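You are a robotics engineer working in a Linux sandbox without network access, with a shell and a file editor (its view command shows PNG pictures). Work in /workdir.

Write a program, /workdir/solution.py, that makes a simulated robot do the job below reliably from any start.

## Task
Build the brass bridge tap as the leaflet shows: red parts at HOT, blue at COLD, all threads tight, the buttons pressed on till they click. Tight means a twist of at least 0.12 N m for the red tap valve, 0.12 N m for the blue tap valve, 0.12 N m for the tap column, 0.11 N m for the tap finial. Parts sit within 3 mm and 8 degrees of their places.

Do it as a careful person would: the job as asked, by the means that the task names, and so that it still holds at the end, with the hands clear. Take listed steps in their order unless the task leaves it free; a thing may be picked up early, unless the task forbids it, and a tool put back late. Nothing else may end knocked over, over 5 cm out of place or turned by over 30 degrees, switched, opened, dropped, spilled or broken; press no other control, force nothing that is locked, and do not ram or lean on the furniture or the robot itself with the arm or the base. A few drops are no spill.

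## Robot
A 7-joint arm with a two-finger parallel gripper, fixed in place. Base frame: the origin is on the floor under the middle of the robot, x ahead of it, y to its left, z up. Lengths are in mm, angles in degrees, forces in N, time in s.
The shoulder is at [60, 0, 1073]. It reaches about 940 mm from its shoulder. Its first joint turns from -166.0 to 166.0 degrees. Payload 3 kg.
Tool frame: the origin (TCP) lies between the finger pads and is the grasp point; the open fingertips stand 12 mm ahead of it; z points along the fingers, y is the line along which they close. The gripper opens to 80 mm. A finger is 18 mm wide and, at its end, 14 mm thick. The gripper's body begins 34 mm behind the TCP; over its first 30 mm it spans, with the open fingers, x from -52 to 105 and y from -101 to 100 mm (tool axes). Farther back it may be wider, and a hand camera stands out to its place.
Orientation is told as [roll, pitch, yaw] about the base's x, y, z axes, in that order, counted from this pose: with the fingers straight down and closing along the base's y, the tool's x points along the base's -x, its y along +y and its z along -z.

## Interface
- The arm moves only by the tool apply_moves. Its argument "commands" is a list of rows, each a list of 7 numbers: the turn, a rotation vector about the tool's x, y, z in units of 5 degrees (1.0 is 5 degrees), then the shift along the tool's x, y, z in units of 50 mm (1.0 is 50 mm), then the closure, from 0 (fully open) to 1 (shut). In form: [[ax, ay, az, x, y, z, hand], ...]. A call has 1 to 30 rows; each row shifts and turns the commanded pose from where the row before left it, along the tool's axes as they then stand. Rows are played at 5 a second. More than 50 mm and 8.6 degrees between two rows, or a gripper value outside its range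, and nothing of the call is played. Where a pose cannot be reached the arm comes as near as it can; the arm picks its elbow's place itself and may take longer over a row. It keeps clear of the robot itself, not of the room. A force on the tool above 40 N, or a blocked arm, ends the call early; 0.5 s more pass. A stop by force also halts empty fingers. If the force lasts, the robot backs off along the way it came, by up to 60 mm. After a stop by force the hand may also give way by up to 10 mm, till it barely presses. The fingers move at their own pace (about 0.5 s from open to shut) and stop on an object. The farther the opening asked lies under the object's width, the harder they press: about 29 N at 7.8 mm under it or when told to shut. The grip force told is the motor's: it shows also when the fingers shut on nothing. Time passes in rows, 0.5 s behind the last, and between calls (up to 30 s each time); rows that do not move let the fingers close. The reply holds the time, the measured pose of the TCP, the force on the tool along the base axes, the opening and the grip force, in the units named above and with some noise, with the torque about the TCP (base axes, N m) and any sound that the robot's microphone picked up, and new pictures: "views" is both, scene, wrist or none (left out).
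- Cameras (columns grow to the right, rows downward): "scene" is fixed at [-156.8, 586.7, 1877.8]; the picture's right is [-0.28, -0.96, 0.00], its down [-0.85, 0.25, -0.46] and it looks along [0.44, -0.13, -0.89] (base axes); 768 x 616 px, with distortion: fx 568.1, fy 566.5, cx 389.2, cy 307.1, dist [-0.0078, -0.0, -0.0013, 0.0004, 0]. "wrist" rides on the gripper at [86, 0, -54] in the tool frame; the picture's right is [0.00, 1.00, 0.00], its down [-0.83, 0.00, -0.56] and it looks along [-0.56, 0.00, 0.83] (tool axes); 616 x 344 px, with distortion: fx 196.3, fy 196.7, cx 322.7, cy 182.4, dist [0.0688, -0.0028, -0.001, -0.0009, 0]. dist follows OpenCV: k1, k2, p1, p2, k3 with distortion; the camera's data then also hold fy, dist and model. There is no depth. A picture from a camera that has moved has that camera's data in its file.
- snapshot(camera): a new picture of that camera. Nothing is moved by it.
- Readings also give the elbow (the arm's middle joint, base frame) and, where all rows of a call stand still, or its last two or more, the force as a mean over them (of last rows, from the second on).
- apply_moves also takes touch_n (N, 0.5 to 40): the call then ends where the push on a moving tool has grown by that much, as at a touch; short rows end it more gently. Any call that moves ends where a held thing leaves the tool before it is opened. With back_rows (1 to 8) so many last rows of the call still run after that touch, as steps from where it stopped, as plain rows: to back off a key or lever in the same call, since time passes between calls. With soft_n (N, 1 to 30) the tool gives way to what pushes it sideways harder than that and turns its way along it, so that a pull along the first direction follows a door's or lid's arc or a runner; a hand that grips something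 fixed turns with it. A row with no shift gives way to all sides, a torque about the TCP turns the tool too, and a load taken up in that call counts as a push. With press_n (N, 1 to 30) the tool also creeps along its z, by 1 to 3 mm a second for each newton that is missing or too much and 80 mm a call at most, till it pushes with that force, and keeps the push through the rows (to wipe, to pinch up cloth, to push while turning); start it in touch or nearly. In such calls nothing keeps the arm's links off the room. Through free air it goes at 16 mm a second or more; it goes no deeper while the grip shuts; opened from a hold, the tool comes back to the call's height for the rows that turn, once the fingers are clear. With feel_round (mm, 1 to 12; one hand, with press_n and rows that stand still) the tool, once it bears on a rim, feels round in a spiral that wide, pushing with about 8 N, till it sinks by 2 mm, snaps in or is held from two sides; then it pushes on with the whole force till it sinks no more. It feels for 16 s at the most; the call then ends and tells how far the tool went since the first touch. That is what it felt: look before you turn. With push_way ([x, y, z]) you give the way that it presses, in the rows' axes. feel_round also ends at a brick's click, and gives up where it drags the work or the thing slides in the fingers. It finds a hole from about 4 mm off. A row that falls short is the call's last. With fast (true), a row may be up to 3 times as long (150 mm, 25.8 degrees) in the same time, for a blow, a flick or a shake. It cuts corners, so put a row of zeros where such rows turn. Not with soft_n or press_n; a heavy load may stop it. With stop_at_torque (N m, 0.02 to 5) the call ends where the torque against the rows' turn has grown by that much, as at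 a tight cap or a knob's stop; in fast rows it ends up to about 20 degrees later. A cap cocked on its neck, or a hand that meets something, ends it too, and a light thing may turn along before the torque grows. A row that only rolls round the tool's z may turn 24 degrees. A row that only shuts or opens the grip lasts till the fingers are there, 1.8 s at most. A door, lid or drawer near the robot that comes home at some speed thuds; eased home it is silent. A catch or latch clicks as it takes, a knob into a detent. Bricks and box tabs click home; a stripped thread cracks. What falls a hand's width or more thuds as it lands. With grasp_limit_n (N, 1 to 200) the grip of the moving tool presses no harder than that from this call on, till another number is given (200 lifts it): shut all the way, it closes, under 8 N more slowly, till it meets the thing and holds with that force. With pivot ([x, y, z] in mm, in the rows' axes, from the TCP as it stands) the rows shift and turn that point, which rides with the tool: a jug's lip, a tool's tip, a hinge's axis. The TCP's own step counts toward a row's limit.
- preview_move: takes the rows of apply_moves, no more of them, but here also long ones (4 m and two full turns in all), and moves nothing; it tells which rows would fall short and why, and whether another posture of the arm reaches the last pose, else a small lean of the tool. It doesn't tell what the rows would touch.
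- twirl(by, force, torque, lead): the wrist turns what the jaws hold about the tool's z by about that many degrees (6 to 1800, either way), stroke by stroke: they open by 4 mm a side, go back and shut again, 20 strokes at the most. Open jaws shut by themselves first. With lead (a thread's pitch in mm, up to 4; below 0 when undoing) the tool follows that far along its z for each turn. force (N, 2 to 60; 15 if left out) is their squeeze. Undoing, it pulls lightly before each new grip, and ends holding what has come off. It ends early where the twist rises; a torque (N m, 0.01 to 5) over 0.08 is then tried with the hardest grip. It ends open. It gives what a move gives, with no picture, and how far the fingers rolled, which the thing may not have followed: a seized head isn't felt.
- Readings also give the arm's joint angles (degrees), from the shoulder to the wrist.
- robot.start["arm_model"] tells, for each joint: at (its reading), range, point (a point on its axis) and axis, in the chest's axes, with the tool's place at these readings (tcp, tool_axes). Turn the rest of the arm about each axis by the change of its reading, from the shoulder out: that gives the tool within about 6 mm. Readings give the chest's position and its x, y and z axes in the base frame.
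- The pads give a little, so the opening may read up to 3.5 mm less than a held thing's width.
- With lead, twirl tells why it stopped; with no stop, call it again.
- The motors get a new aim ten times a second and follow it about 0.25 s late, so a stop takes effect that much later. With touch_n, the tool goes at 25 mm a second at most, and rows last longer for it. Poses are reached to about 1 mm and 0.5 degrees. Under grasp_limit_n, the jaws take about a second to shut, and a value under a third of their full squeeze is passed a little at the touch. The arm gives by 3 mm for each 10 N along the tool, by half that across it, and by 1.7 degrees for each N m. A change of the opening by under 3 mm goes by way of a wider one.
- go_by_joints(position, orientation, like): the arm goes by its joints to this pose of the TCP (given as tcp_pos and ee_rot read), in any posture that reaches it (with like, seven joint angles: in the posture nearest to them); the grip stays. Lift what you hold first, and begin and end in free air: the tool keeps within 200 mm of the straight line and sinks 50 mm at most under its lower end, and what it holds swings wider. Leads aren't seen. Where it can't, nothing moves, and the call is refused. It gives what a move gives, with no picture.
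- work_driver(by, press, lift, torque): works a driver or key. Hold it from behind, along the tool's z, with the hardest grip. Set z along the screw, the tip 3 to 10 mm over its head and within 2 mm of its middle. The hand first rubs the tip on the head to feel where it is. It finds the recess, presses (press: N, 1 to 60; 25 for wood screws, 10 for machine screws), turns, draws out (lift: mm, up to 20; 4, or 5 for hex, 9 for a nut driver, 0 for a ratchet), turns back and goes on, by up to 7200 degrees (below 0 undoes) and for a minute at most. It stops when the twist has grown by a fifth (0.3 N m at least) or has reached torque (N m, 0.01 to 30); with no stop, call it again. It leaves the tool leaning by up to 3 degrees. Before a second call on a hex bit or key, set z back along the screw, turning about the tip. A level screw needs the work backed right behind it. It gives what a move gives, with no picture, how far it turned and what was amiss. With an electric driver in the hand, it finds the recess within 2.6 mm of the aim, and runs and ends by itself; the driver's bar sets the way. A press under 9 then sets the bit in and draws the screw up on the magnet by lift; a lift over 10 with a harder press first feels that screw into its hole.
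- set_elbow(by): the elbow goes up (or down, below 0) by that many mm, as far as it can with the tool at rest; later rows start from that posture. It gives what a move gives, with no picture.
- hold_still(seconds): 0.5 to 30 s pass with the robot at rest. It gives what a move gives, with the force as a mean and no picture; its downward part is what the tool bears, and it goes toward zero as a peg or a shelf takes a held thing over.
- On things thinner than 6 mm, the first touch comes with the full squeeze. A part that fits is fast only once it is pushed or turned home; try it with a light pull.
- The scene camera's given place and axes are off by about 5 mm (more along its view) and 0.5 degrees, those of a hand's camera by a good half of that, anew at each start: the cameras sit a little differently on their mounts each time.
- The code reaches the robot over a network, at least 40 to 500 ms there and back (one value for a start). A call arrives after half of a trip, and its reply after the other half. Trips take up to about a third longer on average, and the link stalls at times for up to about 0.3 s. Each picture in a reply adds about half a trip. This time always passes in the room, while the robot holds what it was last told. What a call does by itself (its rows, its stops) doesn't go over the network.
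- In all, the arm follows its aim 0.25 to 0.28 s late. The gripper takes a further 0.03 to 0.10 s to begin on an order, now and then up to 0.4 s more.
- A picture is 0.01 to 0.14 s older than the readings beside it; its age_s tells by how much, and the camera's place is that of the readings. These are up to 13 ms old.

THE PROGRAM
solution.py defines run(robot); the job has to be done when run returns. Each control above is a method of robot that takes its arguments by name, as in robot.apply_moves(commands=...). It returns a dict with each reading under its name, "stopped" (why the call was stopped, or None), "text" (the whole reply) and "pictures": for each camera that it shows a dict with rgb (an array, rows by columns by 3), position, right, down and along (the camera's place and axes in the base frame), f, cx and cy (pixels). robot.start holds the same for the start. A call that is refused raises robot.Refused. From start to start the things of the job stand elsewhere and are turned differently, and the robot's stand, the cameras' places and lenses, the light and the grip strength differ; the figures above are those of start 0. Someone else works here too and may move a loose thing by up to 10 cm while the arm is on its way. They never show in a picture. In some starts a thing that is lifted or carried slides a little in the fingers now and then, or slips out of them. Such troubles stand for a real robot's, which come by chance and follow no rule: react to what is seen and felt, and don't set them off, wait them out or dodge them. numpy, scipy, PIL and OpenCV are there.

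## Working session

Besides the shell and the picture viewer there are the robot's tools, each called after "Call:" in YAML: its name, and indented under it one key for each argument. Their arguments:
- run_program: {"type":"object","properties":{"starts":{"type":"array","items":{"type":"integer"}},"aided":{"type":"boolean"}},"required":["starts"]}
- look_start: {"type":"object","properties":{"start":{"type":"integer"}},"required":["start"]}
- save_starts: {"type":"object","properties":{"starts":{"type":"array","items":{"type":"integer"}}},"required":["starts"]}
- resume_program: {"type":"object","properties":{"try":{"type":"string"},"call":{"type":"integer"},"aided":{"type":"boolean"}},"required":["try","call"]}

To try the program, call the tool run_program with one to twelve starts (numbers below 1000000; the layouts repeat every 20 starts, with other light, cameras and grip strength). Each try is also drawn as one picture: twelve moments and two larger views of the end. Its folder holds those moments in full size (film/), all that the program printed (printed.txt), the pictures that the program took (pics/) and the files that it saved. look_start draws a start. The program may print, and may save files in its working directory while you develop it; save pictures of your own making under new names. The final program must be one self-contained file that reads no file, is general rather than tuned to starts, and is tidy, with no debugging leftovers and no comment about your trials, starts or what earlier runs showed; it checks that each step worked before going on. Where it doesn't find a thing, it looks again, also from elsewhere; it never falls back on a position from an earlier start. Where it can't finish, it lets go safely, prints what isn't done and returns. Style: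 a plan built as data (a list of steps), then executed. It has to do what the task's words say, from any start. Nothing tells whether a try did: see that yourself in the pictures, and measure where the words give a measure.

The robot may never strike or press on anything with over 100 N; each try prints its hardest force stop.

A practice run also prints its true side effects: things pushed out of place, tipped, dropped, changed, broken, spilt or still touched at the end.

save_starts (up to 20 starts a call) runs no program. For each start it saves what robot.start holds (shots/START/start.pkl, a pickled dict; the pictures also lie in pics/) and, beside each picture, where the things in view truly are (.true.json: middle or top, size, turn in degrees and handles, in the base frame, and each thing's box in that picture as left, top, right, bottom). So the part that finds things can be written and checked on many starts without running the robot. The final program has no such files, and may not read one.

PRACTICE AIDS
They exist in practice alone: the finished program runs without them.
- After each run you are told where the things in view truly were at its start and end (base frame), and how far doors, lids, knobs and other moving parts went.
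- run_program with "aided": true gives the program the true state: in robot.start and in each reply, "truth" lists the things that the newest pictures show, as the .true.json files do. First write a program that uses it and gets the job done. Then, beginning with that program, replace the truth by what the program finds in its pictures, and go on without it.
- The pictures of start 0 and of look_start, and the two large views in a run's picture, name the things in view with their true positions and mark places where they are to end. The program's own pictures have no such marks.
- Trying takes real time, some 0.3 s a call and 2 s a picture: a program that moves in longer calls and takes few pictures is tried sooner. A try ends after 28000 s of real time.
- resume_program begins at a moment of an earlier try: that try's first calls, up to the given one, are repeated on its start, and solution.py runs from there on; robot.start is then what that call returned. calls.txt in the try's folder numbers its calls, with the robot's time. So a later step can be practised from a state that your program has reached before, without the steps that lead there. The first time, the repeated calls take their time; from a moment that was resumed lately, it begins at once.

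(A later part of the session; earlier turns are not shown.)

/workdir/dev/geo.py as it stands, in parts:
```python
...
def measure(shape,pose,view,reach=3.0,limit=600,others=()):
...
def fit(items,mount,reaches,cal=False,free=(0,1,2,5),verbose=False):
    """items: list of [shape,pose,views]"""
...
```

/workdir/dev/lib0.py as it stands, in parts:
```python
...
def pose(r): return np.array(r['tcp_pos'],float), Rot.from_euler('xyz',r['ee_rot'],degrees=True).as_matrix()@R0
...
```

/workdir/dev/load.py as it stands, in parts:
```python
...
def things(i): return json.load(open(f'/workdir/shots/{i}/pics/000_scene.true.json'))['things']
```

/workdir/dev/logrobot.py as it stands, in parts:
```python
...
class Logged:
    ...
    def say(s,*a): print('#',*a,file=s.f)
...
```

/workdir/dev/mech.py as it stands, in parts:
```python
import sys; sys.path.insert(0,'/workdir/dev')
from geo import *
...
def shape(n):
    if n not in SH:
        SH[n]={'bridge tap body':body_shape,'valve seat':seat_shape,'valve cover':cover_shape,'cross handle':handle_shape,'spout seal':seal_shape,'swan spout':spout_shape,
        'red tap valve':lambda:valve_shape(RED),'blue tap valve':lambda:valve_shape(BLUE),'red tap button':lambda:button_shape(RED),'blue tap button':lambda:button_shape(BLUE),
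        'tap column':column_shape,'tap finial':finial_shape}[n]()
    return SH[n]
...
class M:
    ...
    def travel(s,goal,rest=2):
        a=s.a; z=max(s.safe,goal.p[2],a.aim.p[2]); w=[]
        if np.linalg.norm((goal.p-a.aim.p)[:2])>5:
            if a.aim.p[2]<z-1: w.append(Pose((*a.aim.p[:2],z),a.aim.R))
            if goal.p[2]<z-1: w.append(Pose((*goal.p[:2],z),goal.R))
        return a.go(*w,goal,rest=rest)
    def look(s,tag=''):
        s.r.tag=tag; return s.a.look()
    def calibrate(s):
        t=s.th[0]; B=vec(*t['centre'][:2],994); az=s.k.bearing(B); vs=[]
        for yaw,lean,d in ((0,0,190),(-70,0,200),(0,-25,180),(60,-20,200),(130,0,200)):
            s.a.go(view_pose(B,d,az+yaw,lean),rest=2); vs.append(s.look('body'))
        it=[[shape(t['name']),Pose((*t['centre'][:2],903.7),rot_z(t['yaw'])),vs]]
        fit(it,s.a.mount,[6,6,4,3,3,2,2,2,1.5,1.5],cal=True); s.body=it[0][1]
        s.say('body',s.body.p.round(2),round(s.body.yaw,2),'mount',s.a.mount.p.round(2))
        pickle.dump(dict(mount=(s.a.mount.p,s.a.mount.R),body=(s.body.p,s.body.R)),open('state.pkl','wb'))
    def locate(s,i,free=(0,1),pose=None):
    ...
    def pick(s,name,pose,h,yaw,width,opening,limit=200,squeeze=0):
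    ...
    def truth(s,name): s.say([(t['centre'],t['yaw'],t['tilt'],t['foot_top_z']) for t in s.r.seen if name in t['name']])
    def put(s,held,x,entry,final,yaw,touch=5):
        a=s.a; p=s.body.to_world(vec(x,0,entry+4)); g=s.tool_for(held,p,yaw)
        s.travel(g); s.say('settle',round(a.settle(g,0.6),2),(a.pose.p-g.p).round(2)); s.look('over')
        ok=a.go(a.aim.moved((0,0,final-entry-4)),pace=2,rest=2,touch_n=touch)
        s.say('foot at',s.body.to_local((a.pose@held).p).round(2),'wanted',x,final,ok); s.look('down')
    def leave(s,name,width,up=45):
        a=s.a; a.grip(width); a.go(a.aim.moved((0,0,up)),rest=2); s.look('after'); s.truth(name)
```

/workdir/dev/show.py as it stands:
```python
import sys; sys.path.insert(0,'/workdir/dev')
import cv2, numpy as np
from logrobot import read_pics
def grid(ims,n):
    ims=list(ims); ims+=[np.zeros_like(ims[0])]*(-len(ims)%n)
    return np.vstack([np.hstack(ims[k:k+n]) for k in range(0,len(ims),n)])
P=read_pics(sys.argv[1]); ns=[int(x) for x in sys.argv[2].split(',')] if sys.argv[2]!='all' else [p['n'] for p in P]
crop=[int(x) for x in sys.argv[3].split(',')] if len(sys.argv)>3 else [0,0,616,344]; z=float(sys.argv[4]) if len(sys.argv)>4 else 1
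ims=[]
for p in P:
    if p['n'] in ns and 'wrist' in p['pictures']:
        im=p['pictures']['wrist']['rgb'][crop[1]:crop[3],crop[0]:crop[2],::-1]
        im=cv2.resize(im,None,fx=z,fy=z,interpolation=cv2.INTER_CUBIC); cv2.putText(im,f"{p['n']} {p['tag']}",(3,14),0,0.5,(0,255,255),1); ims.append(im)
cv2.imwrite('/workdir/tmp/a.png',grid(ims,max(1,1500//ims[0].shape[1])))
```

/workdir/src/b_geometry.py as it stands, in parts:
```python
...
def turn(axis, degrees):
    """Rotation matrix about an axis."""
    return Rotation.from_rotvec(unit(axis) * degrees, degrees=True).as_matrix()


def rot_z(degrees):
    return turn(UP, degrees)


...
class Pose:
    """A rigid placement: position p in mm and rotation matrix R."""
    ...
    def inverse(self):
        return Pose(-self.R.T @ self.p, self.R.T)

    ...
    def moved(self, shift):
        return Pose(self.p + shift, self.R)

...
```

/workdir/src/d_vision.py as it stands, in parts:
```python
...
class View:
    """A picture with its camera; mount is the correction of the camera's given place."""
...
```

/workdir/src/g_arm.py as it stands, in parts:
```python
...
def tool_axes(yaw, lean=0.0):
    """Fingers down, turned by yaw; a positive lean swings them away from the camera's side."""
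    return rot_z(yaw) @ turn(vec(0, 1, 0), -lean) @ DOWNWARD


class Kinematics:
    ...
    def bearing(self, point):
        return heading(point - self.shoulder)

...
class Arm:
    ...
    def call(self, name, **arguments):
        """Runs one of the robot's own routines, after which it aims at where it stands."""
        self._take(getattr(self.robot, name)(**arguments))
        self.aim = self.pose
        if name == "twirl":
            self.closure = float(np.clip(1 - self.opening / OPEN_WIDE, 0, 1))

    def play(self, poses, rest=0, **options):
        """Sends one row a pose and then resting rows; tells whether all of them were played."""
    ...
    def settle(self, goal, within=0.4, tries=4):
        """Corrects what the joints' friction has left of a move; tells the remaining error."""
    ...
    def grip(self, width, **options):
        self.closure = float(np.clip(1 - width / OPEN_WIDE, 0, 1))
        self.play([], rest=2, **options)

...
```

```bash
cd /workdir; grep -E "^#|twirl|touch|stopped|sound|grasp" runs/006_start18/trace.txt | grep -v "settle 0\.[0-9]*$" | sed 's/the force on the tool changed by as much as was asked.*got/TOUCH/; s/apply_ comma/n/' | cut -c1-260
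```

```text
# located blue tap valve [449.65 506.61 903.7 ] -56.4 truth [449.0, 506.0, 933.0] -90.0
# settle 0.19226137123714818 [-0.15 -0.11 -0.1 ]
14 n=2 grasp=200 t=253.4 p=[449.5,506.5,930.4] r=[-0.1,-0.4,63.6] F=[-0.7,-0.2,-0.3] T=[-0.01,0.01,0.1] w=21.4 g=21.7 mean force: [0.17, -0.21, 0.2]
# held guess [2.00e-02 0.00e+00 2.67e+01] w 21.4
# settle 0.71 [-0.02 -0.33 -1.26]
24 n=10 touch=4 t=269.2 p=[672.1,193.7,1017.9] r=[0.0,0.0,55.0] F=[-1.1,-0.1,-0.1] T=[0.01,0.02,0.03] w=21.4 g=21.6 stopped in row 4: TOUCH
# foot at [85.66 -0.13 88.14] wanted 85 80 False
26 twirl by=1500 force=15 torqu=0.2 lead=2 t=344.2 p=[670.8,193.0,1012.5] r=[-0.4,-0.2,114.4] F=[0.4,0.8,-0.6] T=[0.05,-0.02,0.03] w=34.8 g=0.0 mean force: [0.08, -0.13, 0.04] fingers rolled: 1059.0 strokes: 9 stopped: the twist at the wrist rose to the torque
# [([671.0, 193.0, 1015.0], -95.0, 0, [986.0, 1044.0])]
# located valve cover [ 521.65 -344.01  903.7 ] -2.0 truth [521.0, -344.0, 917.0] -2.0
# settle 0.4116774387221708 [ 0.35 -0.09  0.4 ]
46 n=2 grasp=200 t=378.1 p=[521.9,-344.1,922.9] r=[-0.1,0.1,-36.7] F=[-0.2,0.3,0.2] T=[-0.01,0.01,0.0] w=34.8 g=21.7 mean force: [-0.06, 0.04, -0.12]
# held guess [ 0.22  0.   19.3 ] w 34.8
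# settle 1.04 [-0.2  -1.03  0.04]
56 n=30 touch=5 t=398.4 p=[685.0,22.4,1012.7] r=[-0.1,-0.1,9.7] F=[-0.4,0.8,0.2] T=[0.0,-0.02,0.0] w=34.8 g=21.5 stopped in row 28: TOUCH
# foot at [-8.616e+01 -6.000e-02  9.034e+01] wanted -85 90 False
# [([684.0, 22.0, 1007.0], 44.0, 0, [994.0, 1021.0]), ([694.0, -121.0, 917.0], -150.0, 0, [904.0, 931.0])]
# located valve cover [ 694.72 -121.19  903.7 ] -150.0 truth [694.0, -121.0, 917.0] -150.0
# settle 1.0916256893830585
# settle 0.34776203482295354 [-0.12  0.29 -0.3 ]
71 n=2 grasp=200 t=422.9 p=[694.6,-120.9,922.3] r=[0.2,0.0,-11.2] F=[-0.4,-0.9,0.0] T=[0.02,-0.02,0.0] w=34.1 g=21.8 mean force: [0.05, -0.07, -0.2]
# held guess [-0.14  0.   18.6 ] w 34.1
# settle 0.39 [-0.37  0.01 -0.26]
81 n=30 touch=5 t=443.0 p=[670.6,192.3,1012.7] r=[-0.3,0.1,10.2] F=[-0.1,0.2,0.9] T=[0.04,0.02,-0.02] w=34.0 g=21.8 mean force: [-0.44, -0.12, 2.67] stopped in row 30: TOUCH
# foot at [84.31  1.34 91.04] wanted 85 90 False
# [([684.0, 22.0, 1007.0], 44.0, 0, [994.0, 1021.0]), ([670.0, 192.0, 1007.0], -127.0, 0, [994.0, 1021.0])]
# located cross handle [478.6   64.97 903.7 ] -123.6 truth [478.0, 65.0, 912.0] -123.0
# settle 0.4761074917702393 [-0.3  -0.37  0.1 ]
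99 n=2 grasp=200 t=470.3 p=[478.3,64.6,918.7] r=[0.4,-0.2,11.5] F=[-0.3,0.7,-0.1] T=[-0.04,0.0,0.01] w=26.4 g=22.1 mean force: [-0.01, 0.14, 0.08]
# held guess [-0.31  0.   15.  ] w 26.4
# settle 0.31 [ 0.03 -0.25 -0.36]
108 n=17 touch=5 t=486.3 p=[684.0,23.5,1035.4] r=[0.1,-0.4,49.4] F=[0.0,0.5,1.0] T=[0.01,0.07,0.0] w=26.4 g=22.2 mean force: [-0.07, -0.17, 1.22]
# foot at [-84.62   0.4  117.34] wanted -85 117 True
# [([684.0, 23.0, 1029.0], -86.0, 0, [1021.0, 1037.0]), ([461.0, -233.0, 924.0], -18.0, 0, [916.0, 932.0])]
# located cross handle [ 461.15 -232.82  915.7 ] -17.7 truth [461.0, -233.0, 924.0] -18.0
# settle 0.8784658000761326 [-0.55 -0.68  0.1 ]
126 n=2 grasp=200 t=516.9 p=[460.5,-233.3,931.0] r=[0.0,0.0,-62.7] F=[0.2,-0.8,0.3] T=[-0.03,0.04,0.02] w=26.0 g=22.3 mean force: [-0.18, -0.06, 0.02]
# held guess [ 0.13  0.   15.3 ] w 26.0
# settle 0.56 [-0.29 -0.41 -0.46]
132 n=17 touch=5 t=529.3 p=[671.8,192.5,1054.0] r=[0.1,-0.1,49.0] F=[-0.1,0.0,-0.6] T=[-0.01,0.0,-0.01] w=26.1 g=22.2 stopped in row 7: TOUCH
# foot at [ 84.45   0.34 135.64] wanted 85 117 False
# [([684.0, 23.0, 1029.0], -86.0, 0, [1021.0, 1037.0]), ([671.0, 193.0, 1029.0], 95.0, 0, [1021.0, 1037.0])]
# located red tap button [665.85 342.27 903.7 ] -12.0 truth [665.0, 342.0, 912.0] -12.0
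# settle 1.1602026337999816
# settle 0.37438559076998984 [-0.25  0.23  0.3 ]
150 n=2 grasp=200 t=557.1 p=[665.6,342.6,919.0] r=[0.1,-0.3,29.3] F=[-0.4,0.0,1.1] T=[-0.01,0.01,0.0] w=20.3 g=22.1 mean force: [-0.03, 0.02, 0.07]
# held guess [ 0.02  0.   15.4 ] w 20.3
# settle 0.27 [-0.1  -0.09 -0.46]
158 n=10 touch=5 t=570.2 p=[684.9,24.2,1057.1] r=[-0.3,0.1,10.3] F=[-1.1,-0.7,0.7] T=[-0.04,0.01,0.01] w=20.3 g=21.5 stopped in row 6: TOUCH
# foot at [-84.39  -0.23 138.64] wanted -85 131 False
# [([684.0, 23.0, 1047.0], -32.0, 0, [1039.0, 1054.0])]
169 n=13 touch=5 t=584.4 p=[684.6,23.9,1065.5] r=[-0.3,0.1,10.3] F=[0.5,0.5,0.2] T=[-0.02,-0.01,0.05] w=0.0 g=15.2 heard: snap stopped in row 10: TOUCH
# [-8.4580e+01  5.0000e-02  1.6244e+02]
170 n=13 touch=6 t=586.2 p=[684.4,23.9,1065.5] r=[-0.3,0.1,10.3] F=[0.2,-0.5,0.3] T=[0.01,-0.01,0.0] w=0.0 g=15.1 stopped in row 5: TOUCH
# [-84.57   0.25 162.44]
171 n=13 touch=6 t=588.0 p=[684.4,23.8,1065.5] r=[-0.3,0.1,10.3] F=[0.1,0.5,0.2] T=[0.03,-0.01,0.03] w=0.0 g=15.8 stopped in row 5: TOUCH
# [-84.67   0.26 162.44]
172 n=13 touch=6 t=589.6 p=[684.4,23.8,1065.5] r=[-0.3,0.1,10.3] F=[0.0,-0.2,-0.6] T=[-0.03,0.03,0.0] w=0.0 g=15.6 stopped in row 4: TOUCH
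# [-84.67   0.26 162.44]
173 n=13 touch=6 t=591.4 p=[684.8,24.2,1065.5] r=[-0.4,-0.1,10.2] F=[0.4,0.8,0.3] T=[0.0,0.03,0.01] w=0.0 g=15.2 stopped in row 5: TOUCH
# [-84.3   -0.17 162.44]
# [([684.0, 23.0, 1045.0], -32.0, 0, [1037.0, 1053.0])]
# located blue tap button [587.95 363.47 921.7 ] 87.0 truth [587.0, 363.0, 930.0] 87.0
# settle 0.24255229919657179 [-0.05  0.23  0.1 ]
188 n=2 grasp=200 t=615.4 p=[587.9,363.7,936.7] r=[0.1,-0.1,94.1] F=[-0.2,-0.2,-0.2] T=[-0.02,-0.03,0.0] w=20.4 g=22.0 mean force: [-0.22, 0.1, -0.09]
# held guess [ 0.26  0.   15.1 ] w 20.4
# settle 0.44 [ 0.24 -0.26  0.54]
198 n=10 touch=5 t=632.2 p=[672.0,192.9,1052.4] r=[-0.1,-0.1,9.8] F=[-0.1,-0.9,-0.2] T=[0.06,-0.01,0.0] w=20.4 g=21.8 heard: snap stopped in row 7: TOUCH
# foot at [ 84.84   0.25 134.24] wanted 85 131 False
# [([671.0, 193.0, 1045.0], 2.0, 0, [1037.0, 1053.0])]
207 n=13 touch=5 t=644.0 p=[671.6,192.7,1065.6] r=[-0.1,-0.1,9.8] F=[1.2,-0.8,0.4] T=[0.0,0.03,0.0] w=0.0 g=17.5 stopped in row 9: TOUCH
# [ 84.72   0.43 162.54]
208 n=13 touch=6 t=645.5 p=[670.7,192.6,1065.7] r=[-0.1,-0.1,9.8] F=[0.5,0.9,1.6] T=[-0.01,-0.01,0.02] w=0.0 g=17.4 stopped in row 4: TOUCH
# [ 84.68   1.33 162.64]
209 n=13 touch=6 t=647.2 p=[671.2,192.9,1065.7] r=[-0.1,-0.1,9.8] F=[-0.3,0.1,0.6] T=[-0.02,0.0,0.02] w=0.0 g=17.2 stopped in row 4: TOUCH
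# [ 84.95   0.81 162.64]
210 n=13 touch=6 t=649.0 p=[671.3,192.8,1065.7] r=[-0.1,-0.1,9.8] F=[-0.8,-0.1,0.4] T=[0.0,0.01,0.0] w=0.0 g=17.3 stopped in row 5: TOUCH
# [ 84.84   0.72 162.64]
211 n=13 touch=6 t=650.6 p=[671.8,193.3,1065.6] r=[-0.1,-0.1,9.8] F=[0.1,0.4,0.7] T=[0.03,-0.01,0.02] w=0.0 g=17.4 stopped in row 4: TOUCH
# [ 85.3    0.19 162.54]
# [([671.0, 193.0, 1045.0], 2.0, 0, [1037.0, 1053.0])]
```

View /workdir/runs/006_start18/film.png

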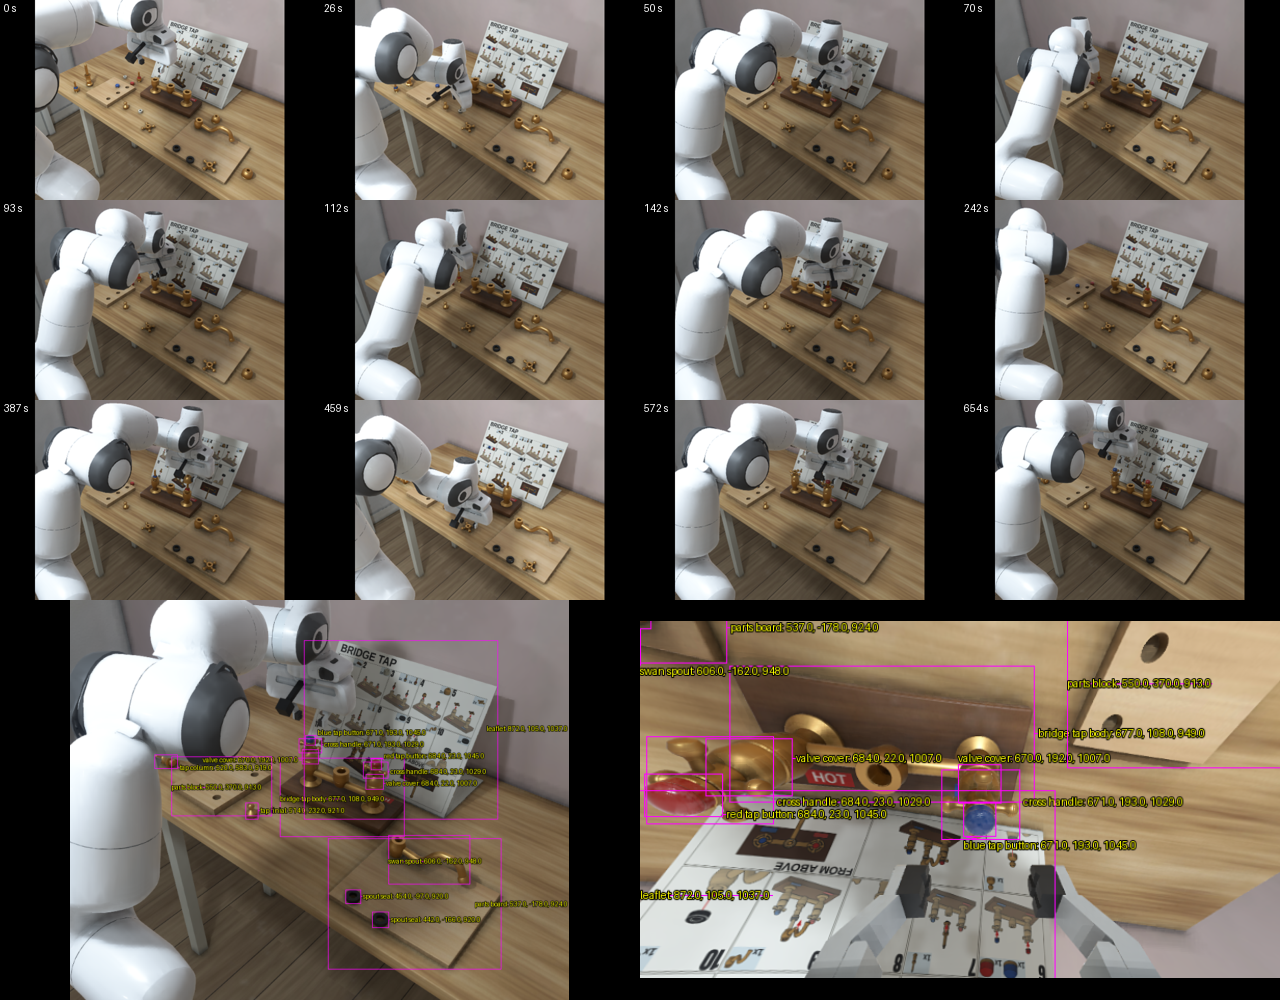

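```bash
cd /workdir; cat > solution.py <<'EOF'
import sys; sys.path.insert(0,'/workdir/dev')
from mech import *
def run(robot):
    m=M(robot,18,'/workdir/tmp/state18.pkl'); a=m.a; m.safe=1170
    az0=m.k.bearing(m.body.p)
    name='tap column'; p=m.locate(14); az=m.k.bearing(p.p)
    held=m.pick(name,p,99,az,12,40)
    m.put(held,0,90,80,az0+45,4)
    a.call('twirl',by=1500,force=15,torque=0.2,lead=2); m.look('tw'); m.leave(name,40,60)
    name='spout seal'; p=m.locate(7); az=m.k.bearing(p.p)
    held=m.pick(name,p,14.5,az,27,44)
    m.put(held,0,210,168,az0); m.leave(name,44,60)
    name='swan spout'; t=m.th[8]
    sh=shape(name); R=rot_z(t['yaw']+90)@turn(vec(0,1,0),4); pose=Pose(vec(*t['centre'])-R@sh.centre,R)
    it=pickle.load(open('/workdir/tmp/spout18.pkl','rb')); pose=Pose(*it)
    vs=[]; c=pose.at(20); az=m.k.bearing(c)
    for dy in (-40,45,110):
        m.travel(Pose((*c[:2],1005),tool_axes(az+dy))) if not vs else a.go(Pose((*c[:2],1005),tool_axes(az+dy)),rest=2)
        vs.append(m.look('spout'))
    it=[[sh,pose,vs]]; fit(it,a.mount,[4,3,2,2,1.5,1.5],free=range(6)); pose=it[0][1]; m.say(pose.p,pose.tilt,pose.yaw)
    rel=Pose((0,0,25),tool_axes(0)); g=pose@rel
    a.closure=1-52/80; a.go(g.moved(pose.axis*35),rest=2); a.go(g,pace=10,rest=2); a.settle(g); a.grip(0); 
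    held=a.pose.inverse()@pose; held.p[1]=0; m.look('gripped')
    a.go(a.aim.moved(pose.axis*45),pace=6,rest=4); m.look('held'); m.truth(name)
    a.go(Pose((*a.aim.p[:2],1170),a.aim.R),rest=4); m.look('held'); m.truth(name)
    m.put(held,0,210,155,m.body.yaw-90); m.truth(name); m.leave(name,52,60)
    name='spout seal'; p=m.locate(9); az=m.k.bearing(p.p)
    held=m.pick(name,p,14.5,az,27,44)
    m.put(held,0,210,189,az0); m.leave(name,44,60)
    name='tap finial'; p=m.locate(15); az=m.k.bearing(p.p)
    held=m.pick(name,p,15,az,25,44)
    m.put(held,0,210,198,az0+45,4)
    a.call('twirl',by=1500,force=15,torque=0.2,lead=2); m.look('tw'); m.leave(name,44,60)
EOF
python - <<'EOF'
import sys; sys.path.insert(0,'/workdir/dev')
from mech import *
log=pickle.load(open('runs/004_start18/log.pkl','rb'))
d=pickle.load(open('tmp/state18.pkl','rb')); mount=Pose(*d['mount'])
vs=[View(s['pictures']['wrist'],mount) for tag,r,s in log if tag=='8']
t=things(18)[8]; sh=shape('swan spout')
for yaw in (90,-90):
    R=rot_z(t['yaw']+yaw)@turn(vec(0,1,0),4); pose=Pose(vec(*t['centre'])-R@sh.centre,R)
    it=[[sh,pose,vs]]; fit(it,mount,[10,8,6,4,3,2,2,1.5],free=range(6))
    ms=[measure(sh,it[0][1],v,2) for v in vs]; q=np.mean(np.concatenate([m['w']*(abs(m['off'])<1) for m in ms if m]))
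    print(yaw,it[0][1].p,it[0][1].tilt,it[0][1].yaw,q)
    if q>0.4: pickle.dump((it[0][1].p,it[0][1].R),open('tmp/spout18.pkl','wb'))
EOF
```

```text
90 [ 607.80864182 -233.5503711   919.36292122] 5.48665717742789 91.107806926878 0.18049437
-90 [606.04697385 -90.5489968  918.21096962] 4.528580298532878 -89.10753993673917 0.7073999
```

Call:
run_program:
  starts: [18]
  aided: true

```text
start 18: the program crashed; ended at 23 s after 13 calls; force stops 0; side effects: none; picture: runs/007_start18/film.png
truly, at the start (base frame, mm): bridge tap body middle [678.0, 108.0, 949.0], turned 94.0 degrees; valve seat middle [533.0, 160.0, 910.0], turned 84.0 degrees; valve cover middle [521.0, -344.0, 917.0], turned -2.0 degrees; cross handle middle [478.0, 65.0, 912.0], turned -123.0 degrees; valve seat middle [685.0, 415.0, 910.0], turned -177.0 degrees; valve cover middle [694.0, -121.0, 917.0], turned -150.0 degrees; cross handle middle [461.0, -233.0, 924.0], turned -18.0 degrees; spout seal middle [454.0, -97.0, 920.0], turned -148.0 degrees; swan spout middle [606.0, -162.0, 948.0], turned 1.0 degrees; spout seal middle [442.0, -166.0, 920.0], turned 112.0 degrees; red tap valve middle [709.0, 335.0, 933.0], turned -18.0 degrees; red tap button middle [665.0, 342.0, 912.0], turned -12.0 degrees; blue tap valve middle [449.0, 506.0, 933.0], turned -90.0 degrees; blue tap button middle [587.0, 363.0, 930.0], turned 87.0 degrees; tap column middle [522.0, 502.0, 968.0], turned 125.0 degrees; tap finial middle [514.0, 232.0, 921.0], turned -78.0 degrees
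truly, at the end (base frame, mm): bridge tap body middle [678.0, 108.0, 949.0], turned 94.0 degrees; valve seat middle [533.0, 160.0, 910.0], turned 84.0 degrees; valve cover middle [521.0, -344.0, 917.0], turned -2.0 degrees; cross handle middle [478.0, 65.0, 912.0], turned -123.0 degrees; valve seat middle [685.0, 415.0, 910.0], turned -177.0 degrees; valve cover middle [694.0, -121.0, 917.0], turned -150.0 degrees; cross handle middle [461.0, -233.0, 924.0], turned -18.0 degrees; spout seal middle [454.0, -97.0, 920.0], turned -148.0 degrees; swan spout middle [606.0, -162.0, 948.0], turned 1.0 degrees; spout seal middle [442.0, -166.0, 920.0], turned 112.0 degrees; red tap valve middle [709.0, 335.0, 933.0], turned -18.0 degrees; red tap button middle [665.0, 342.0, 912.0], turned -12.0 degrees; blue tap valve middle [449.0, 506.0, 933.0], turned -90.0 degrees; blue tap button middle [587.0, 363.0, 930.0], turned 87.0 degrees; tap column middle [527.0, 502.0, 968.0], turned 126.0 degrees; tap finial middle [514.0, 232.0, 921.0], turned -78.0 degrees
Traceback (most recent call last):
  File "solution.py", line 8, in run
    m.put(held,0,90,80,az0+45,4)
    ~~~~~^^^^^^^^^^^^^^^^^^^^^^^
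  File "/workdir/dev/mech.py", line 62, in put
    s.travel(g); s.say('settle',round(a.settle(g,0.6),2),(a.pose.p-g.p).round(2)); s.look('over')
                                      ~~~~~~~~^^^^^^^
  File "/workdir/src/g_arm.py", line 151, in settle
    self.play([goal], rest=1)
    ~~~~~~~~~^^^^^^^^^^^^^^^^
  File "/workdir/src/g_arm.py", line 121, in play
    self._take(self.robot.apply_moves(commands=rows, **options))
               ~~~~~~~~~~~~~~~~~~~~~~^^^^^^^^^^^^^^^^^^^^^^^^^^
  File "/workdir/dev/logrobot.py", line 11, in call
    r=getattr(s.robot,name)(**kw); s.n+=1
Refused: row 1 steps farther than a row can; nothing moved
```

```bash
cd /workdir; cat > dev/tr.sh <<'EOF'
#!/bin/bash
grep -E "^#|twirl|touch|stopped|heard|grasp|reach" $1/trace.txt | grep -v "settle [01]\.[0-9]*$" | sed 's/the force on the tool changed by as much as was asked.*got/TOUCH/; s/apply_ comma/n/' | cut -c1-${2:-280}
EOF
chmod +x dev/tr.sh; dev/tr.sh $(ls -d runs/* | tail -1)
```

```text
# located tap column [523.17 502.1  903.7 ] 125.0 truth [522.0, 502.0, 968.0] 125.0
# settle 0.13373405011322997 [-0.07  0.1   0.1 ]
8 n=2 grasp=200 t=17.1 p=[523.2,502.2,1002.9] r=[-0.3,0.1,47.1] F=[0.3,-0.7,0.6] T=[0.02,-0.03,0.03] w=12.7 g=21.4 mean force: [-0.28, 0.09, 0.09]
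# held guess [-7.00e-02  0.00e+00  9.92e+01] w 7.2
12 n=22 t=22.9 p=[526.1,496.0,1169.8] r=[-0.3,-0.1,47.0] F=[0.0,-0.7,1.0] T=[0.02,0.02,-0.02] w=0.0 g=17.5 stopped in row 7: the held thing left the tool; the commanded pose is now the measured one
```

```bash
cd /workdir; cut -c1-330 runs/007_start18/trace.txt | tail -12; python dev/show.py runs/007_start18 all 200,60,450,344 1.7
```

```text
# located tap column [523.17 502.1  903.7 ] 125.0 truth [522.0, 502.0, 968.0] 125.0
5 apply_ comma=10 t=12.2 p=[523.0,501.8,1049.5] r=[0.2,0.1,47.6] F=[0.2,-0.3,-1.0] T=[0.01,0.04,-0.01] w=40.1 g=0.1 mean force: [0.34, 0.17, 0.2]
# settle 0.35378811118068126
6 apply_ comma=7 t=14.4 p=[521.9,502.1,1003.7] r=[0.2,0.1,47.6] F=[-0.7,0.8,0.6] T=[-0.01,0.02,-0.02] w=40.1 g=0.0 mean force: [-0.06, -0.31, 0.04]
7 apply_ comma=2 t=15.7 p=[523.1,502.2,1002.8] r=[-0.3,0.1,47.1] F=[-0.2,1.1,-0.4] T=[-0.01,-0.01,0.04] w=40.1 g=0.1
# settle 0.13373405011322997 [-0.07  0.1   0.1 ]
8 apply_ comma=2 grasp=200 t=17.1 p=[523.2,502.2,1002.9] r=[-0.3,0.1,47.1] F=[0.3,-0.7,0.6] T=[0.02,-0.03,0.03] w=12.7 g=21.4 mean force: [-0.28, 0.09, 0.09]
9 apply_ comma=2 t=18.3 p=[523.2,502.2,1002.9] r=[-0.3,0.1,47.1] F=[0.4,-0.7,0.6] T=[0.03,-0.04,-0.01] w=12.7 g=22.3 mean force: [0.26, -0.07, 0.32]
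10 apply_ comma=6 t=20.3 p=[524.0,502.1,1042.5] r=[-0.3,0.1,47.1] F=[0.8,0.3,-1.6] T=[0.0,0.04,0.0] w=7.2 g=22.1 mean force: [-0.1, -0.12, -1.12]
11 snapshot {'camera': 'wrist'} 
# held guess [-7.00e-02  0.00e+00  9.92e+01] w 7.2
12 apply_ comma=22 t=22.9 p=[526.1,496.0,1169.8] r=[-0.3,-0.1,47.0] F=[0.0,-0.7,1.0] T=[0.02,0.02,-0.02] w=0.0 g=17.5 stopped in row 7: the held thing left the tool; the commanded pose is now the measured one
```

View /workdir/tmp/a.png

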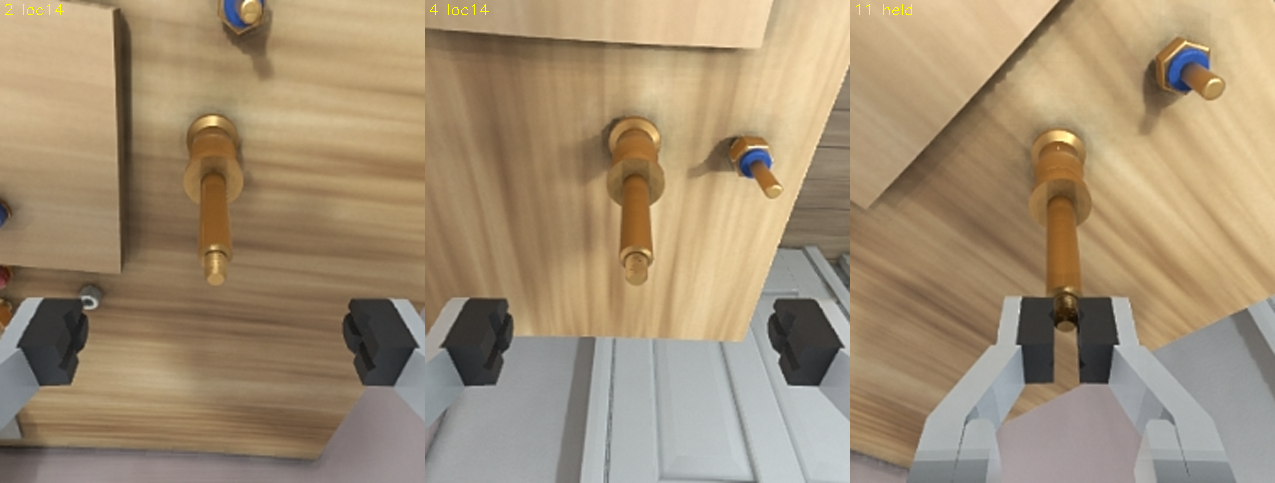

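```bash
cd /workdir; cp solution.py tmp/sol_mid.py; cat > solution.py <<'EOF'
import sys; sys.path.insert(0,'/workdir/dev')
from mech import *
def run(robot):
    m=M(robot,18); a=m.a; m.safe=1110; m.calibrate()
    name='tap column'
    for rep in range(3):
        p=m.locate(14); az=m.k.bearing(p.p)
        g=Pose(p.at(99),tool_axes(az)); a.closure=0.5; a.go(g.moved((0,0,48)),rest=2); a.go(g,pace=12,rest=2); a.settle(g); a.grip(0); a.play([],rest=2)
        z=a.pose.p[2]
        for k in range(3):
            a.go(a.aim.moved((0,0,(4,12,40)[k])),pace=(2,6,15)[k],rest=3); m.look('lift'); m.say(round(a.pose.p[2]-z,1),a.opening,a.force); m.truth(name)
        a.go(a.aim.moved((0,0,-60)),pace=4,touch_n=3); m.say('down',round(a.pose.p[2]-z,1)); a.grip(60); a.go(a.aim.moved((0,0,60)))
EOF
```

```text
(no output)
```

Call:
run_program:
  starts: [18,38]
  aided: true

```text
start 18: the program ran to its end; ended at 126 s after 72 calls; force stops 0; side effects: none; picture: runs/008_start18/film.png
truly, at the start (base frame, mm): bridge tap body middle [678.0, 108.0, 949.0], turned 94.0 degrees; valve seat middle [533.0, 160.0, 910.0], turned 84.0 degrees; valve cover middle [521.0, -344.0, 917.0], turned -2.0 degrees; cross handle middle [478.0, 65.0, 912.0], turned -123.0 degrees; valve seat middle [685.0, 415.0, 910.0], turned -177.0 degrees; valve cover middle [694.0, -121.0, 917.0], turned -150.0 degrees; cross handle middle [461.0, -233.0, 924.0], turned -18.0 degrees; spout seal middle [454.0, -97.0, 920.0], turned -148.0 degrees; swan spout middle [606.0, -162.0, 948.0], turned 1.0 degrees; spout seal middle [442.0, -166.0, 920.0], turned 112.0 degrees; red tap valve middle [709.0, 335.0, 933.0], turned -18.0 degrees; red tap button middle [665.0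, 342.0, 912.0], turned -12.0 degrees; blue tap valve middle [449.0, 506.0, 933.0], turned -90.0 degrees; blue tap button middle [587.0, 363.0, 930.0], turned 87.0 degrees; tap column middle [522.0, 502.0, 968.0], turned 125.0 degrees; tap finial middle [514.0, 232.0, 921.0], turned -78.0 degrees
truly, at the end (base frame, mm): bridge tap body middle [678.0, 108.0, 949.0], turned 94.0 degrees; valve seat middle [533.0, 160.0, 910.0], turned 84.0 degrees; valve cover middle [521.0, -344.0, 917.0], turned -2.0 degrees; cross handle middle [478.0, 65.0, 912.0], turned -123.0 degrees; valve seat middle [685.0, 415.0, 910.0], turned -177.0 degrees; valve cover middle [694.0, -121.0, 917.0], turned -150.0 degrees; cross handle middle [461.0, -233.0, 924.0], turned -18.0 degrees; spout seal middle [454.0, -97.0, 920.0], turned -148.0 degrees; swan spout middle [606.0, -162.0, 948.0], turned 1.0 degrees; spout seal middle [442.0, -166.0, 920.0], turned 112.0 degrees; red tap valve middle [709.0, 335.0, 933.0], turned -18.0 degrees; red tap button middle [665.0, 342.0, 912.0], turned -12.0 degrees; blue tap valve middle [449.0, 506.0, 933.0], turned -90.0 degrees; blue tap button middle [587.0, 363.0, 930.0], turned 87.0 degrees; tap column middle [524.0, 499.0, 968.0], turned 125.0 degrees; tap finial middle [514.0, 232.0, 921.0], turned -78.0 degrees

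start 38: the program ran to its end; ended at 111 s after 73 calls; force stops 0; side effects: none; picture: runs/008_start38/film.png
truly, at the start (base frame, mm): bridge tap body middle [678.0, 108.0, 949.0], turned 94.0 degrees; valve seat middle [533.0, 160.0, 910.0], turned 84.0 degrees; valve cover middle [521.0, -344.0, 917.0], turned -2.0 degrees; cross handle middle [478.0, 65.0, 912.0], turned -123.0 degrees; valve seat middle [685.0, 415.0, 910.0], turned -177.0 degrees; valve cover middle [694.0, -121.0, 917.0], turned -150.0 degrees; cross handle middle [461.0, -233.0, 924.0], turned -18.0 degrees; spout seal middle [454.0, -97.0, 920.0], turned -148.0 degrees; swan spout middle [606.0, -162.0, 948.0], turned 1.0 degrees; spout seal middle [442.0, -166.0, 920.0], turned 112.0 degrees; red tap valve middle [709.0, 335.0, 933.0], turned -18.0 degrees; red tap button middle [665.0, 342.0, 912.0], turned -12.0 degrees; blue tap valve middle [449.0, 506.0, 933.0], turned -90.0 degrees; blue tap button middle [587.0, 363.0, 930.0], turned 87.0 degrees; tap column middle [522.0, 502.0, 968.0], turned 125.0 degrees; tap finial middle [514.0, 232.0, 921.0], turned -78.0 degrees
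truly, at the end (base frame, mm): bridge tap body middle [678.0, 108.0, 949.0], turned 94.0 degrees; valve seat middle [533.0, 160.0, 910.0], turned 84.0 degrees; valve cover middle [521.0, -344.0, 917.0], turned -2.0 degrees; cross handle middle [478.0, 65.0, 912.0], turned -123.0 degrees; valve seat middle [685.0, 415.0, 910.0], turned -177.0 degrees; valve cover middle [694.0, -121.0, 917.0], turned -150.0 degrees; cross handle middle [461.0, -233.0, 924.0], turned -18.0 degrees; spout seal middle [454.0, -97.0, 920.0], turned -148.0 degrees; swan spout middle [606.0, -162.0, 948.0], turned 1.0 degrees; spout seal middle [442.0, -166.0, 920.0], turned 112.0 degrees; red tap valve middle [709.0, 335.0, 933.0], turned -18.0 degrees; red tap button middle [665.0, 342.0, 912.0], turned -12.0 degrees; blue tap valve middle [449.0, 506.0, 933.0], turned -90.0 degrees; blue tap button middle [587.0, 363.0, 930.0], turned 87.0 degrees; tap column middle [524.0, 501.0, 968.0], turned 126.0 degrees; tap finial middle [514.0, 232.0, 921.0], turned -78.0 degrees
```

```bash
cd /workdir; for d in runs/008*; do echo $d; grep -E "^#|stopped" $d/trace.txt | grep -v settle | cut -c1-200; done
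```

```text
runs/008_start18
# body [678.32 108.25 903.17] 94.17 mount [-2.09  2.81  0.01]
# located tap column [523.28 502.11 903.7 ] 125.0 truth [522.0, 502.0, 968.0] 125.0
# 3.9 12.7 [-0.01  0.25 -1.94]
# [([523.0, 501.0, 972.0], 125.0, 0, [908.0, 1036.0])]
# 16.9 12.7 [ 0.01 -0.24 -2.11]
# [([524.0, 502.0, 985.0], 125.0, 0, [920.0, 1049.0])]
# 57.0 12.7 [-0.21  0.21 -1.68]
# [([523.0, 502.0, 1025.0], 125.0, 0, [961.0, 1089.0])]
28 apply_ comma=16 touch=3 t=53.0 p=[524.8,501.8,1003.0] r=[0.1,-0.3,47.4] F=[0.3,0.7,-1.3] T=[-0.04,-0.01,0.0] w=12.7 g=21.6 stopped in row 16: the force on the tool changed by as much as was asked; 
# down 0.3
# located tap column [524.69 501.39 903.7 ] 125.0 truth [522.0, 502.0, 968.0] 125.0
# 3.7 12.5 [-0.05 -0.06 -1.98]
# [([525.0, 500.0, 972.0], 125.0, 0, [908.0, 1036.0])]
# 17.0 12.5 [ 0.14 -0.27 -1.75]
# [([525.0, 500.0, 985.0], 125.0, 0, [921.0, 1049.0])]
# 56.2 12.5 [-0.2   0.04 -2.02]
# [([524.0, 501.0, 1024.0], 125.0, 0, [960.0, 1089.0])]
49 apply_ comma=16 touch=3 t=88.0 p=[525.1,500.5,1002.8] r=[0.0,0.1,47.6] F=[-0.2,0.4,-2.6] T=[-0.02,-0.03,0.0] w=12.5 g=22.0 stopped in row 16: the force on the tool changed by as much as was asked; 
# down -0.2
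# located tap column [524.35 500.32 903.7 ] 125.0 truth [522.0, 502.0, 968.0] 125.0
# 4.0 12.4 [-0.09  0.15 -2.32]
# [([524.0, 500.0, 972.0], 125.0, 0, [908.0, 1036.0])]
# 16.3 12.4 [ 0.13  0.01 -1.83]
# [([524.0, 500.0, 984.0], 125.0, 0, [920.0, 1049.0])]
# 56.3 12.4 [-0.19 -0.31 -1.74]
# [([524.0, 500.0, 1024.0], 125.0, 0, [960.0, 1089.0])]
70 apply_ comma=16 touch=3 t=122.8 p=[524.4,499.7,1003.0] r=[0.1,0.1,47.1] F=[0.9,0.5,-2.2] T=[0.01,0.0,-0.01] w=12.4 g=21.6 stopped in row 16: the force on the tool changed by as much as was asked; t
# down 0.1
runs/008_start38
# body [678.36 108.19 904.51] 94.28 mount [ 0.66 -1.5  -1.79]
# located tap column [523.27 502.14 903.7 ] 125.0 truth [522.0, 502.0, 968.0] 125.0
# 3.0 12.5 [-0.19 -0.24 -1.73]
# [([523.0, 501.0, 971.0], 125.0, 0, [907.0, 1035.0])]
# 15.9 12.5 [-0.19  0.16 -1.52]
# [([523.0, 501.0, 984.0], 125.0, 0, [920.0, 1048.0])]
# 56.6 12.5 [-0.04  0.   -2.17]
# [([523.0, 500.0, 1025.0], 125.0, 0, [960.0, 1089.0])]
29 apply_ comma=16 touch=3 t=48.8 p=[523.8,502.1,1003.2] r=[0.1,-0.5,47.3] F=[0.1,0.2,-2.6] T=[0.03,0.02,0.02] w=12.5 g=21.9 stopped in row 16: the force on the tool changed by as much as was asked; t
# down 0.1
# located tap column [523.95 502.09 903.7 ] 125.0 truth [522.0, 502.0, 968.0] 125.0
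# 3.2 12.6 [-0.49  0.23 -2.01]
# [([524.0, 501.0, 971.0], 125.0, 0, [907.0, 1035.0])]
# 16.0 12.6 [ 0.18  0.13 -1.99]
# [([524.0, 501.0, 984.0], 125.0, 0, [920.0, 1048.0])]
# 56.5 12.6 [-0.22 -0.11 -1.92]
# [([524.0, 501.0, 1025.0], 125.0, 0, [960.0, 1089.0])]
50 apply_ comma=16 touch=3 t=79.0 p=[523.9,501.8,1002.9] r=[-0.2,-0.1,47.4] F=[0.5,-0.2,-1.6] T=[0.0,0.01,0.03] w=12.6 g=22.3 stopped in row 16: the force on the tool changed by as much as was asked; 
# down 0.3
# located tap column [524.35 501.52 903.7 ] 125.0 truth [522.0, 502.0, 968.0] 125.0
# 2.3 12.7 [-0.25 -0.06 -2.04]
# [([523.0, 501.0, 971.0], 126.0, 0, [906.0, 1035.0])]
# 15.3 12.7 [ 0.16 -0.05 -1.85]
# [([523.0, 501.0, 984.0], 126.0, 0, [919.0, 1048.0])]
# 55.8 12.7 [-0.22 -0.43 -1.73]
# [([524.0, 500.0, 1024.0], 126.0, 0, [960.0, 1088.0])]
71 apply_ comma=16 touch=3 t=109.2 p=[524.9,501.6,1002.0] r=[0.3,0.0,46.8] F=[-0.4,0.3,-1.9] T=[0.0,0.04,0.03] w=12.7 g=21.9 stopped in row 16: the force on the tool changed by as much as was asked; t
# down -0.1
```

```bash
cd /workdir; sed "s#m=M(robot,18,'/workdir/tmp/state18.pkl'); a=m.a; m.safe=1170#m=M(robot,18); a=m.a; m.safe=1170; m.calibrate()#" tmp/sol_mid.py > solution.py; head -5 solution.py
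```

```text
import sys; sys.path.insert(0,'/workdir/dev')
from mech import *
def run(robot):
    m=M(robot,18); a=m.a; m.safe=1170; m.calibrate()
    az0=m.k.bearing(m.body.p)
```

Call:
run_program:
  starts: [38]
  aided: true

```text
start 38: the program ran to its end; ended at 325 s after 142 calls; force stops 0; side effects: none; picture: runs/009_start38/film.png
truly, at the start (base frame, mm): bridge tap body middle [678.0, 108.0, 949.0], turned 94.0 degrees; valve seat middle [533.0, 160.0, 910.0], turned 84.0 degrees; valve cover middle [521.0, -344.0, 917.0], turned -2.0 degrees; cross handle middle [478.0, 65.0, 912.0], turned -123.0 degrees; valve seat middle [685.0, 415.0, 910.0], turned -177.0 degrees; valve cover middle [694.0, -121.0, 917.0], turned -150.0 degrees; cross handle middle [461.0, -233.0, 924.0], turned -18.0 degrees; spout seal middle [454.0, -97.0, 920.0], turned -148.0 degrees; swan spout middle [606.0, -162.0, 948.0], turned 1.0 degrees; spout seal middle [442.0, -166.0, 920.0], turned 112.0 degrees; red tap valve middle [709.0, 335.0, 933.0], turned -18.0 degrees; red tap button middle [665.0, 342.0, 912.0], turned -12.0 degrees; blue tap valve middle [449.0, 506.0, 933.0], turned -90.0 degrees; blue tap button middle [587.0, 363.0, 930.0], turned 87.0 degrees; tap column middle [522.0, 502.0, 968.0], turned 125.0 degrees; tap finial middle [514.0, 232.0, 921.0], turned -78.0 degrees
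truly, at the end (base frame, mm): bridge tap body middle [678.0, 108.0, 949.0], turned 94.0 degrees; valve seat middle [533.0, 160.0, 910.0], turned 84.0 degrees; valve cover middle [521.0, -344.0, 917.0], turned -2.0 degrees; cross handle middle [478.0, 65.0, 912.0], turned -123.0 degrees; valve seat middle [685.0, 415.0, 910.0], turned -177.0 degrees; valve cover middle [694.0, -121.0, 917.0], turned -150.0 degrees; cross handle middle [461.0, -233.0, 924.0], turned -17.0 degrees; spout seal middle [678.0, 108.0, 1054.0], turned -125.0 degrees; swan spout middle [748.0, 165.0, 929.0], turned 2.0 degrees; spout seal middle [678.0, 108.0, 1063.0], turned 159.0 degrees; red tap valve middle [709.0, 335.0, 933.0], turned -18.0 degrees; red tap button middle [665.0, 342.0, 912.0], turned -12.0 degrees; blue tap valve middle [449.0, 506.0, 933.0], turned -90.0 degrees; blue tap button middle [587.0, 363.0, 930.0], turned 87.0 degrees; tap column middle [678.0, 108.0, 1050.0], turned 174.0 degrees; tap finial middle [678.0, 108.0, 1127.0], turned -20.0 degrees
```

```bash
cd /workdir; dev/tr.sh $(ls -d runs/* | tail -1) 300
```

```text
5 n=14 t=10.2 p=[724.3,116.1,1089.8] r=[-1.2,23.8,6.5] F=[0.0,-0.1,0.1] T=[0.0,0.05,-0.04] w=80.0 g=0.1 out of reach, approached as far as the arm can: row 12 (row 12: the arm is stretched; short by 3.0 mm and 3.0 degrees)
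# body [678.31 108.17 904.5 ] 94.63 mount [ 0.48 -1.69 -1.87]
# located tap column [523.1  502.19 903.7 ] 125.0 truth [522.0, 502.0, 968.0] 125.0
# settle 0.6471370955567585 [0.4  0.51 0.1 ]
24 n=2 grasp=200 t=41.4 p=[523.4,502.5,1002.3] r=[-0.2,0.0,47.4] F=[-0.7,-0.6,0.3] T=[0.04,0.04,0.02] w=12.9 g=22.1 mean force: [-0.31, -0.22, 0.19]
# held guess [ 0.6  0.  98.6] w 12.9
# settle 1.15 [1.15 0.04 0.2 ]
34 n=10 touch=4 t=55.5 p=[678.2,108.3,1089.8] r=[0.1,0.3,54.8] F=[-2.6,0.1,-2.2] T=[0.03,-0.06,0.01] w=12.9 g=22.0 stopped in row 6: TOUCH
# foot at [-0.61  0.94 86.71] wanted 0 80 False
36 twirl by=1500 force=15 torqu=0.2 lead=2 t=115.6 p=[677.8,107.4,1085.1] r=[-0.1,0.4,-85.5] F=[0.0,0.7,0.0] T=[-0.01,-0.03,0.01] w=21.7 g=0.1 mean force: [-0.11, -0.03, -0.36] fingers rolled: 1040.0 strokes: 7
# [([678.0, 108.0, 1051.0], 174.0, 0, [986.0, 1115.0])]
# located spout seal [455.39 -97.23 915.7 ] -148.0 truth [454.0, -97.0, 920.0] -148.0
# settle 0.37080082751645005 [-0.29 -0.17 -0.3 ]
48 n=2 grasp=200 t=133.5 p=[455.8,-96.9,929.8] r=[-0.1,0.1,-13.8] F=[0.0,0.5,-0.2] T=[0.03,0.02,0.02] w=26.1 g=23.0 mean force: [0.06, 0.02, 0.12]
# held guess [ 0.3  0.  14.1] w 26.1
# settle 0.43 [-0.4  -0.12 -0.2 ]
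58 n=26 touch=5 t=147.8 p=[679.1,108.5,1116.6] r=[-0.2,-0.3,9.8] F=[-0.4,-0.3,-0.1] T=[0.03,0.0,0.01] w=26.1 g=22.2 stopped in row 11: TOUCH
# foot at [  0.2  -0.6 198. ] wanted 0 168 False
# [([678.0, 108.0, 1054.0], -125.0, 0, [1049.0, 1058.0]), ([442.0, -166.0, 920.0], 112.0, 0, [916.0, 925.0])]
# [605.8938509  -90.3270969  918.48611699] 4.4475796304389785 -89.0919957215998
# [([605.0, -163.0, 963.0], -1.0, 29, [890.0, 1036.0])]
# [([597.0, -138.0, 1108.0], -3.0, 64, [1014.0, 1203.0])]
# settle 0.2 [ 0.13 -0.15 -0.07]
86 n=30 touch=5 t=191.8 p=[680.0,108.1,1142.6] r=[0.0,0.3,5.1] F=[0.2,-0.3,-2.0] T=[0.04,0.0,-0.01] w=34.3 g=22.2 stopped in row 4: TOUCH
# foot at [-2.1000e-01 -5.9000e-01  2.1303e+02] wanted 0 155 False
# [([727.0, 101.0, 1083.0], 90.0, 61, [989.0, 1177.0])]
# [([748.0, 165.0, 929.0], 2.0, 10, [880.0, 979.0])]
# located spout seal [ 443.52 -165.78  915.7 ] 112.0 truth [442.0, -166.0, 920.0] 112.0
# settle 0.13414435613804737 [-0.02 -0.12  0.1 ]
104 n=2 grasp=200 t=216.2 p=[444.1,-165.8,930.2] r=[0.0,-0.1,-23.4] F=[0.6,-0.7,-0.1] T=[0.02,0.0,-0.03] w=26.1 g=22.2 mean force: [-0.1, -0.2, 0.09]
# held guess [ 0.57  0.   14.5 ] w 26.1
# settle 0.48 [-0.07 -0.47  0.2 ]
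113 n=16 touch=5 t=229.8 p=[679.0,108.8,1117.1] r=[-0.2,0.0,10.1] F=[-0.2,0.2,0.9] T=[0.01,0.0,-0.03] w=26.1 g=21.8 stopped in row 12: TOUCH
# foot at [ 4.700e-01 -1.800e-01  1.981e+02] wanted 0 189 False
# [([678.0, 108.0, 1054.0], -125.0, 0, [1049.0, 1058.0]), ([678.0, 108.0, 1063.0], 159.0, 0, [1058.0, 1067.0])]
# located tap finial [515.12 232.26 903.7 ] -78.0 truth [514.0, 232.0, 921.0] -78.0
# settle 0.25793393557721656 [-0.02 -0.26  0.  ]
129 n=2 grasp=200 t=251.9 p=[514.9,231.8,918.4] r=[0.0,-0.1,26.8] F=[-0.3,-0.3,-0.8] T=[0.0,0.01,0.02] w=24.7 g=22.7 mean force: [-0.07, 0.01, 0.06]
# held guess [-0.38  0.   14.7 ] w 24.7
# settle 0.49 [-0.49 -0.06  0.1 ]
136 n=11 touch=4 t=261.6 p=[678.0,108.5,1127.0] r=[-0.1,-0.1,54.7] F=[-0.3,0.3,0.3] T=[0.03,0.03,0.03] w=24.7 g=22.0 stopped in row 5: TOUCH
# foot at [  0.65  -0.   207.8 ] wanted 0 198 False
138 twirl by=1500 force=15 torqu=0.2 lead=2 t=322.1 p=[677.8,108.0,1122.4] r=[0.4,-0.4,-95.5] F=[0.0,0.2,-0.5] T=[-0.04,-0.02,-0.03] w=39.0 g=0.2 mean force: [0.12, -0.08, -0.15] fingers rolled: 1050.0 strokes: 7
# [([678.0, 108.0, 1127.0], -20.0, 0, [1109.0, 1144.0])]
```

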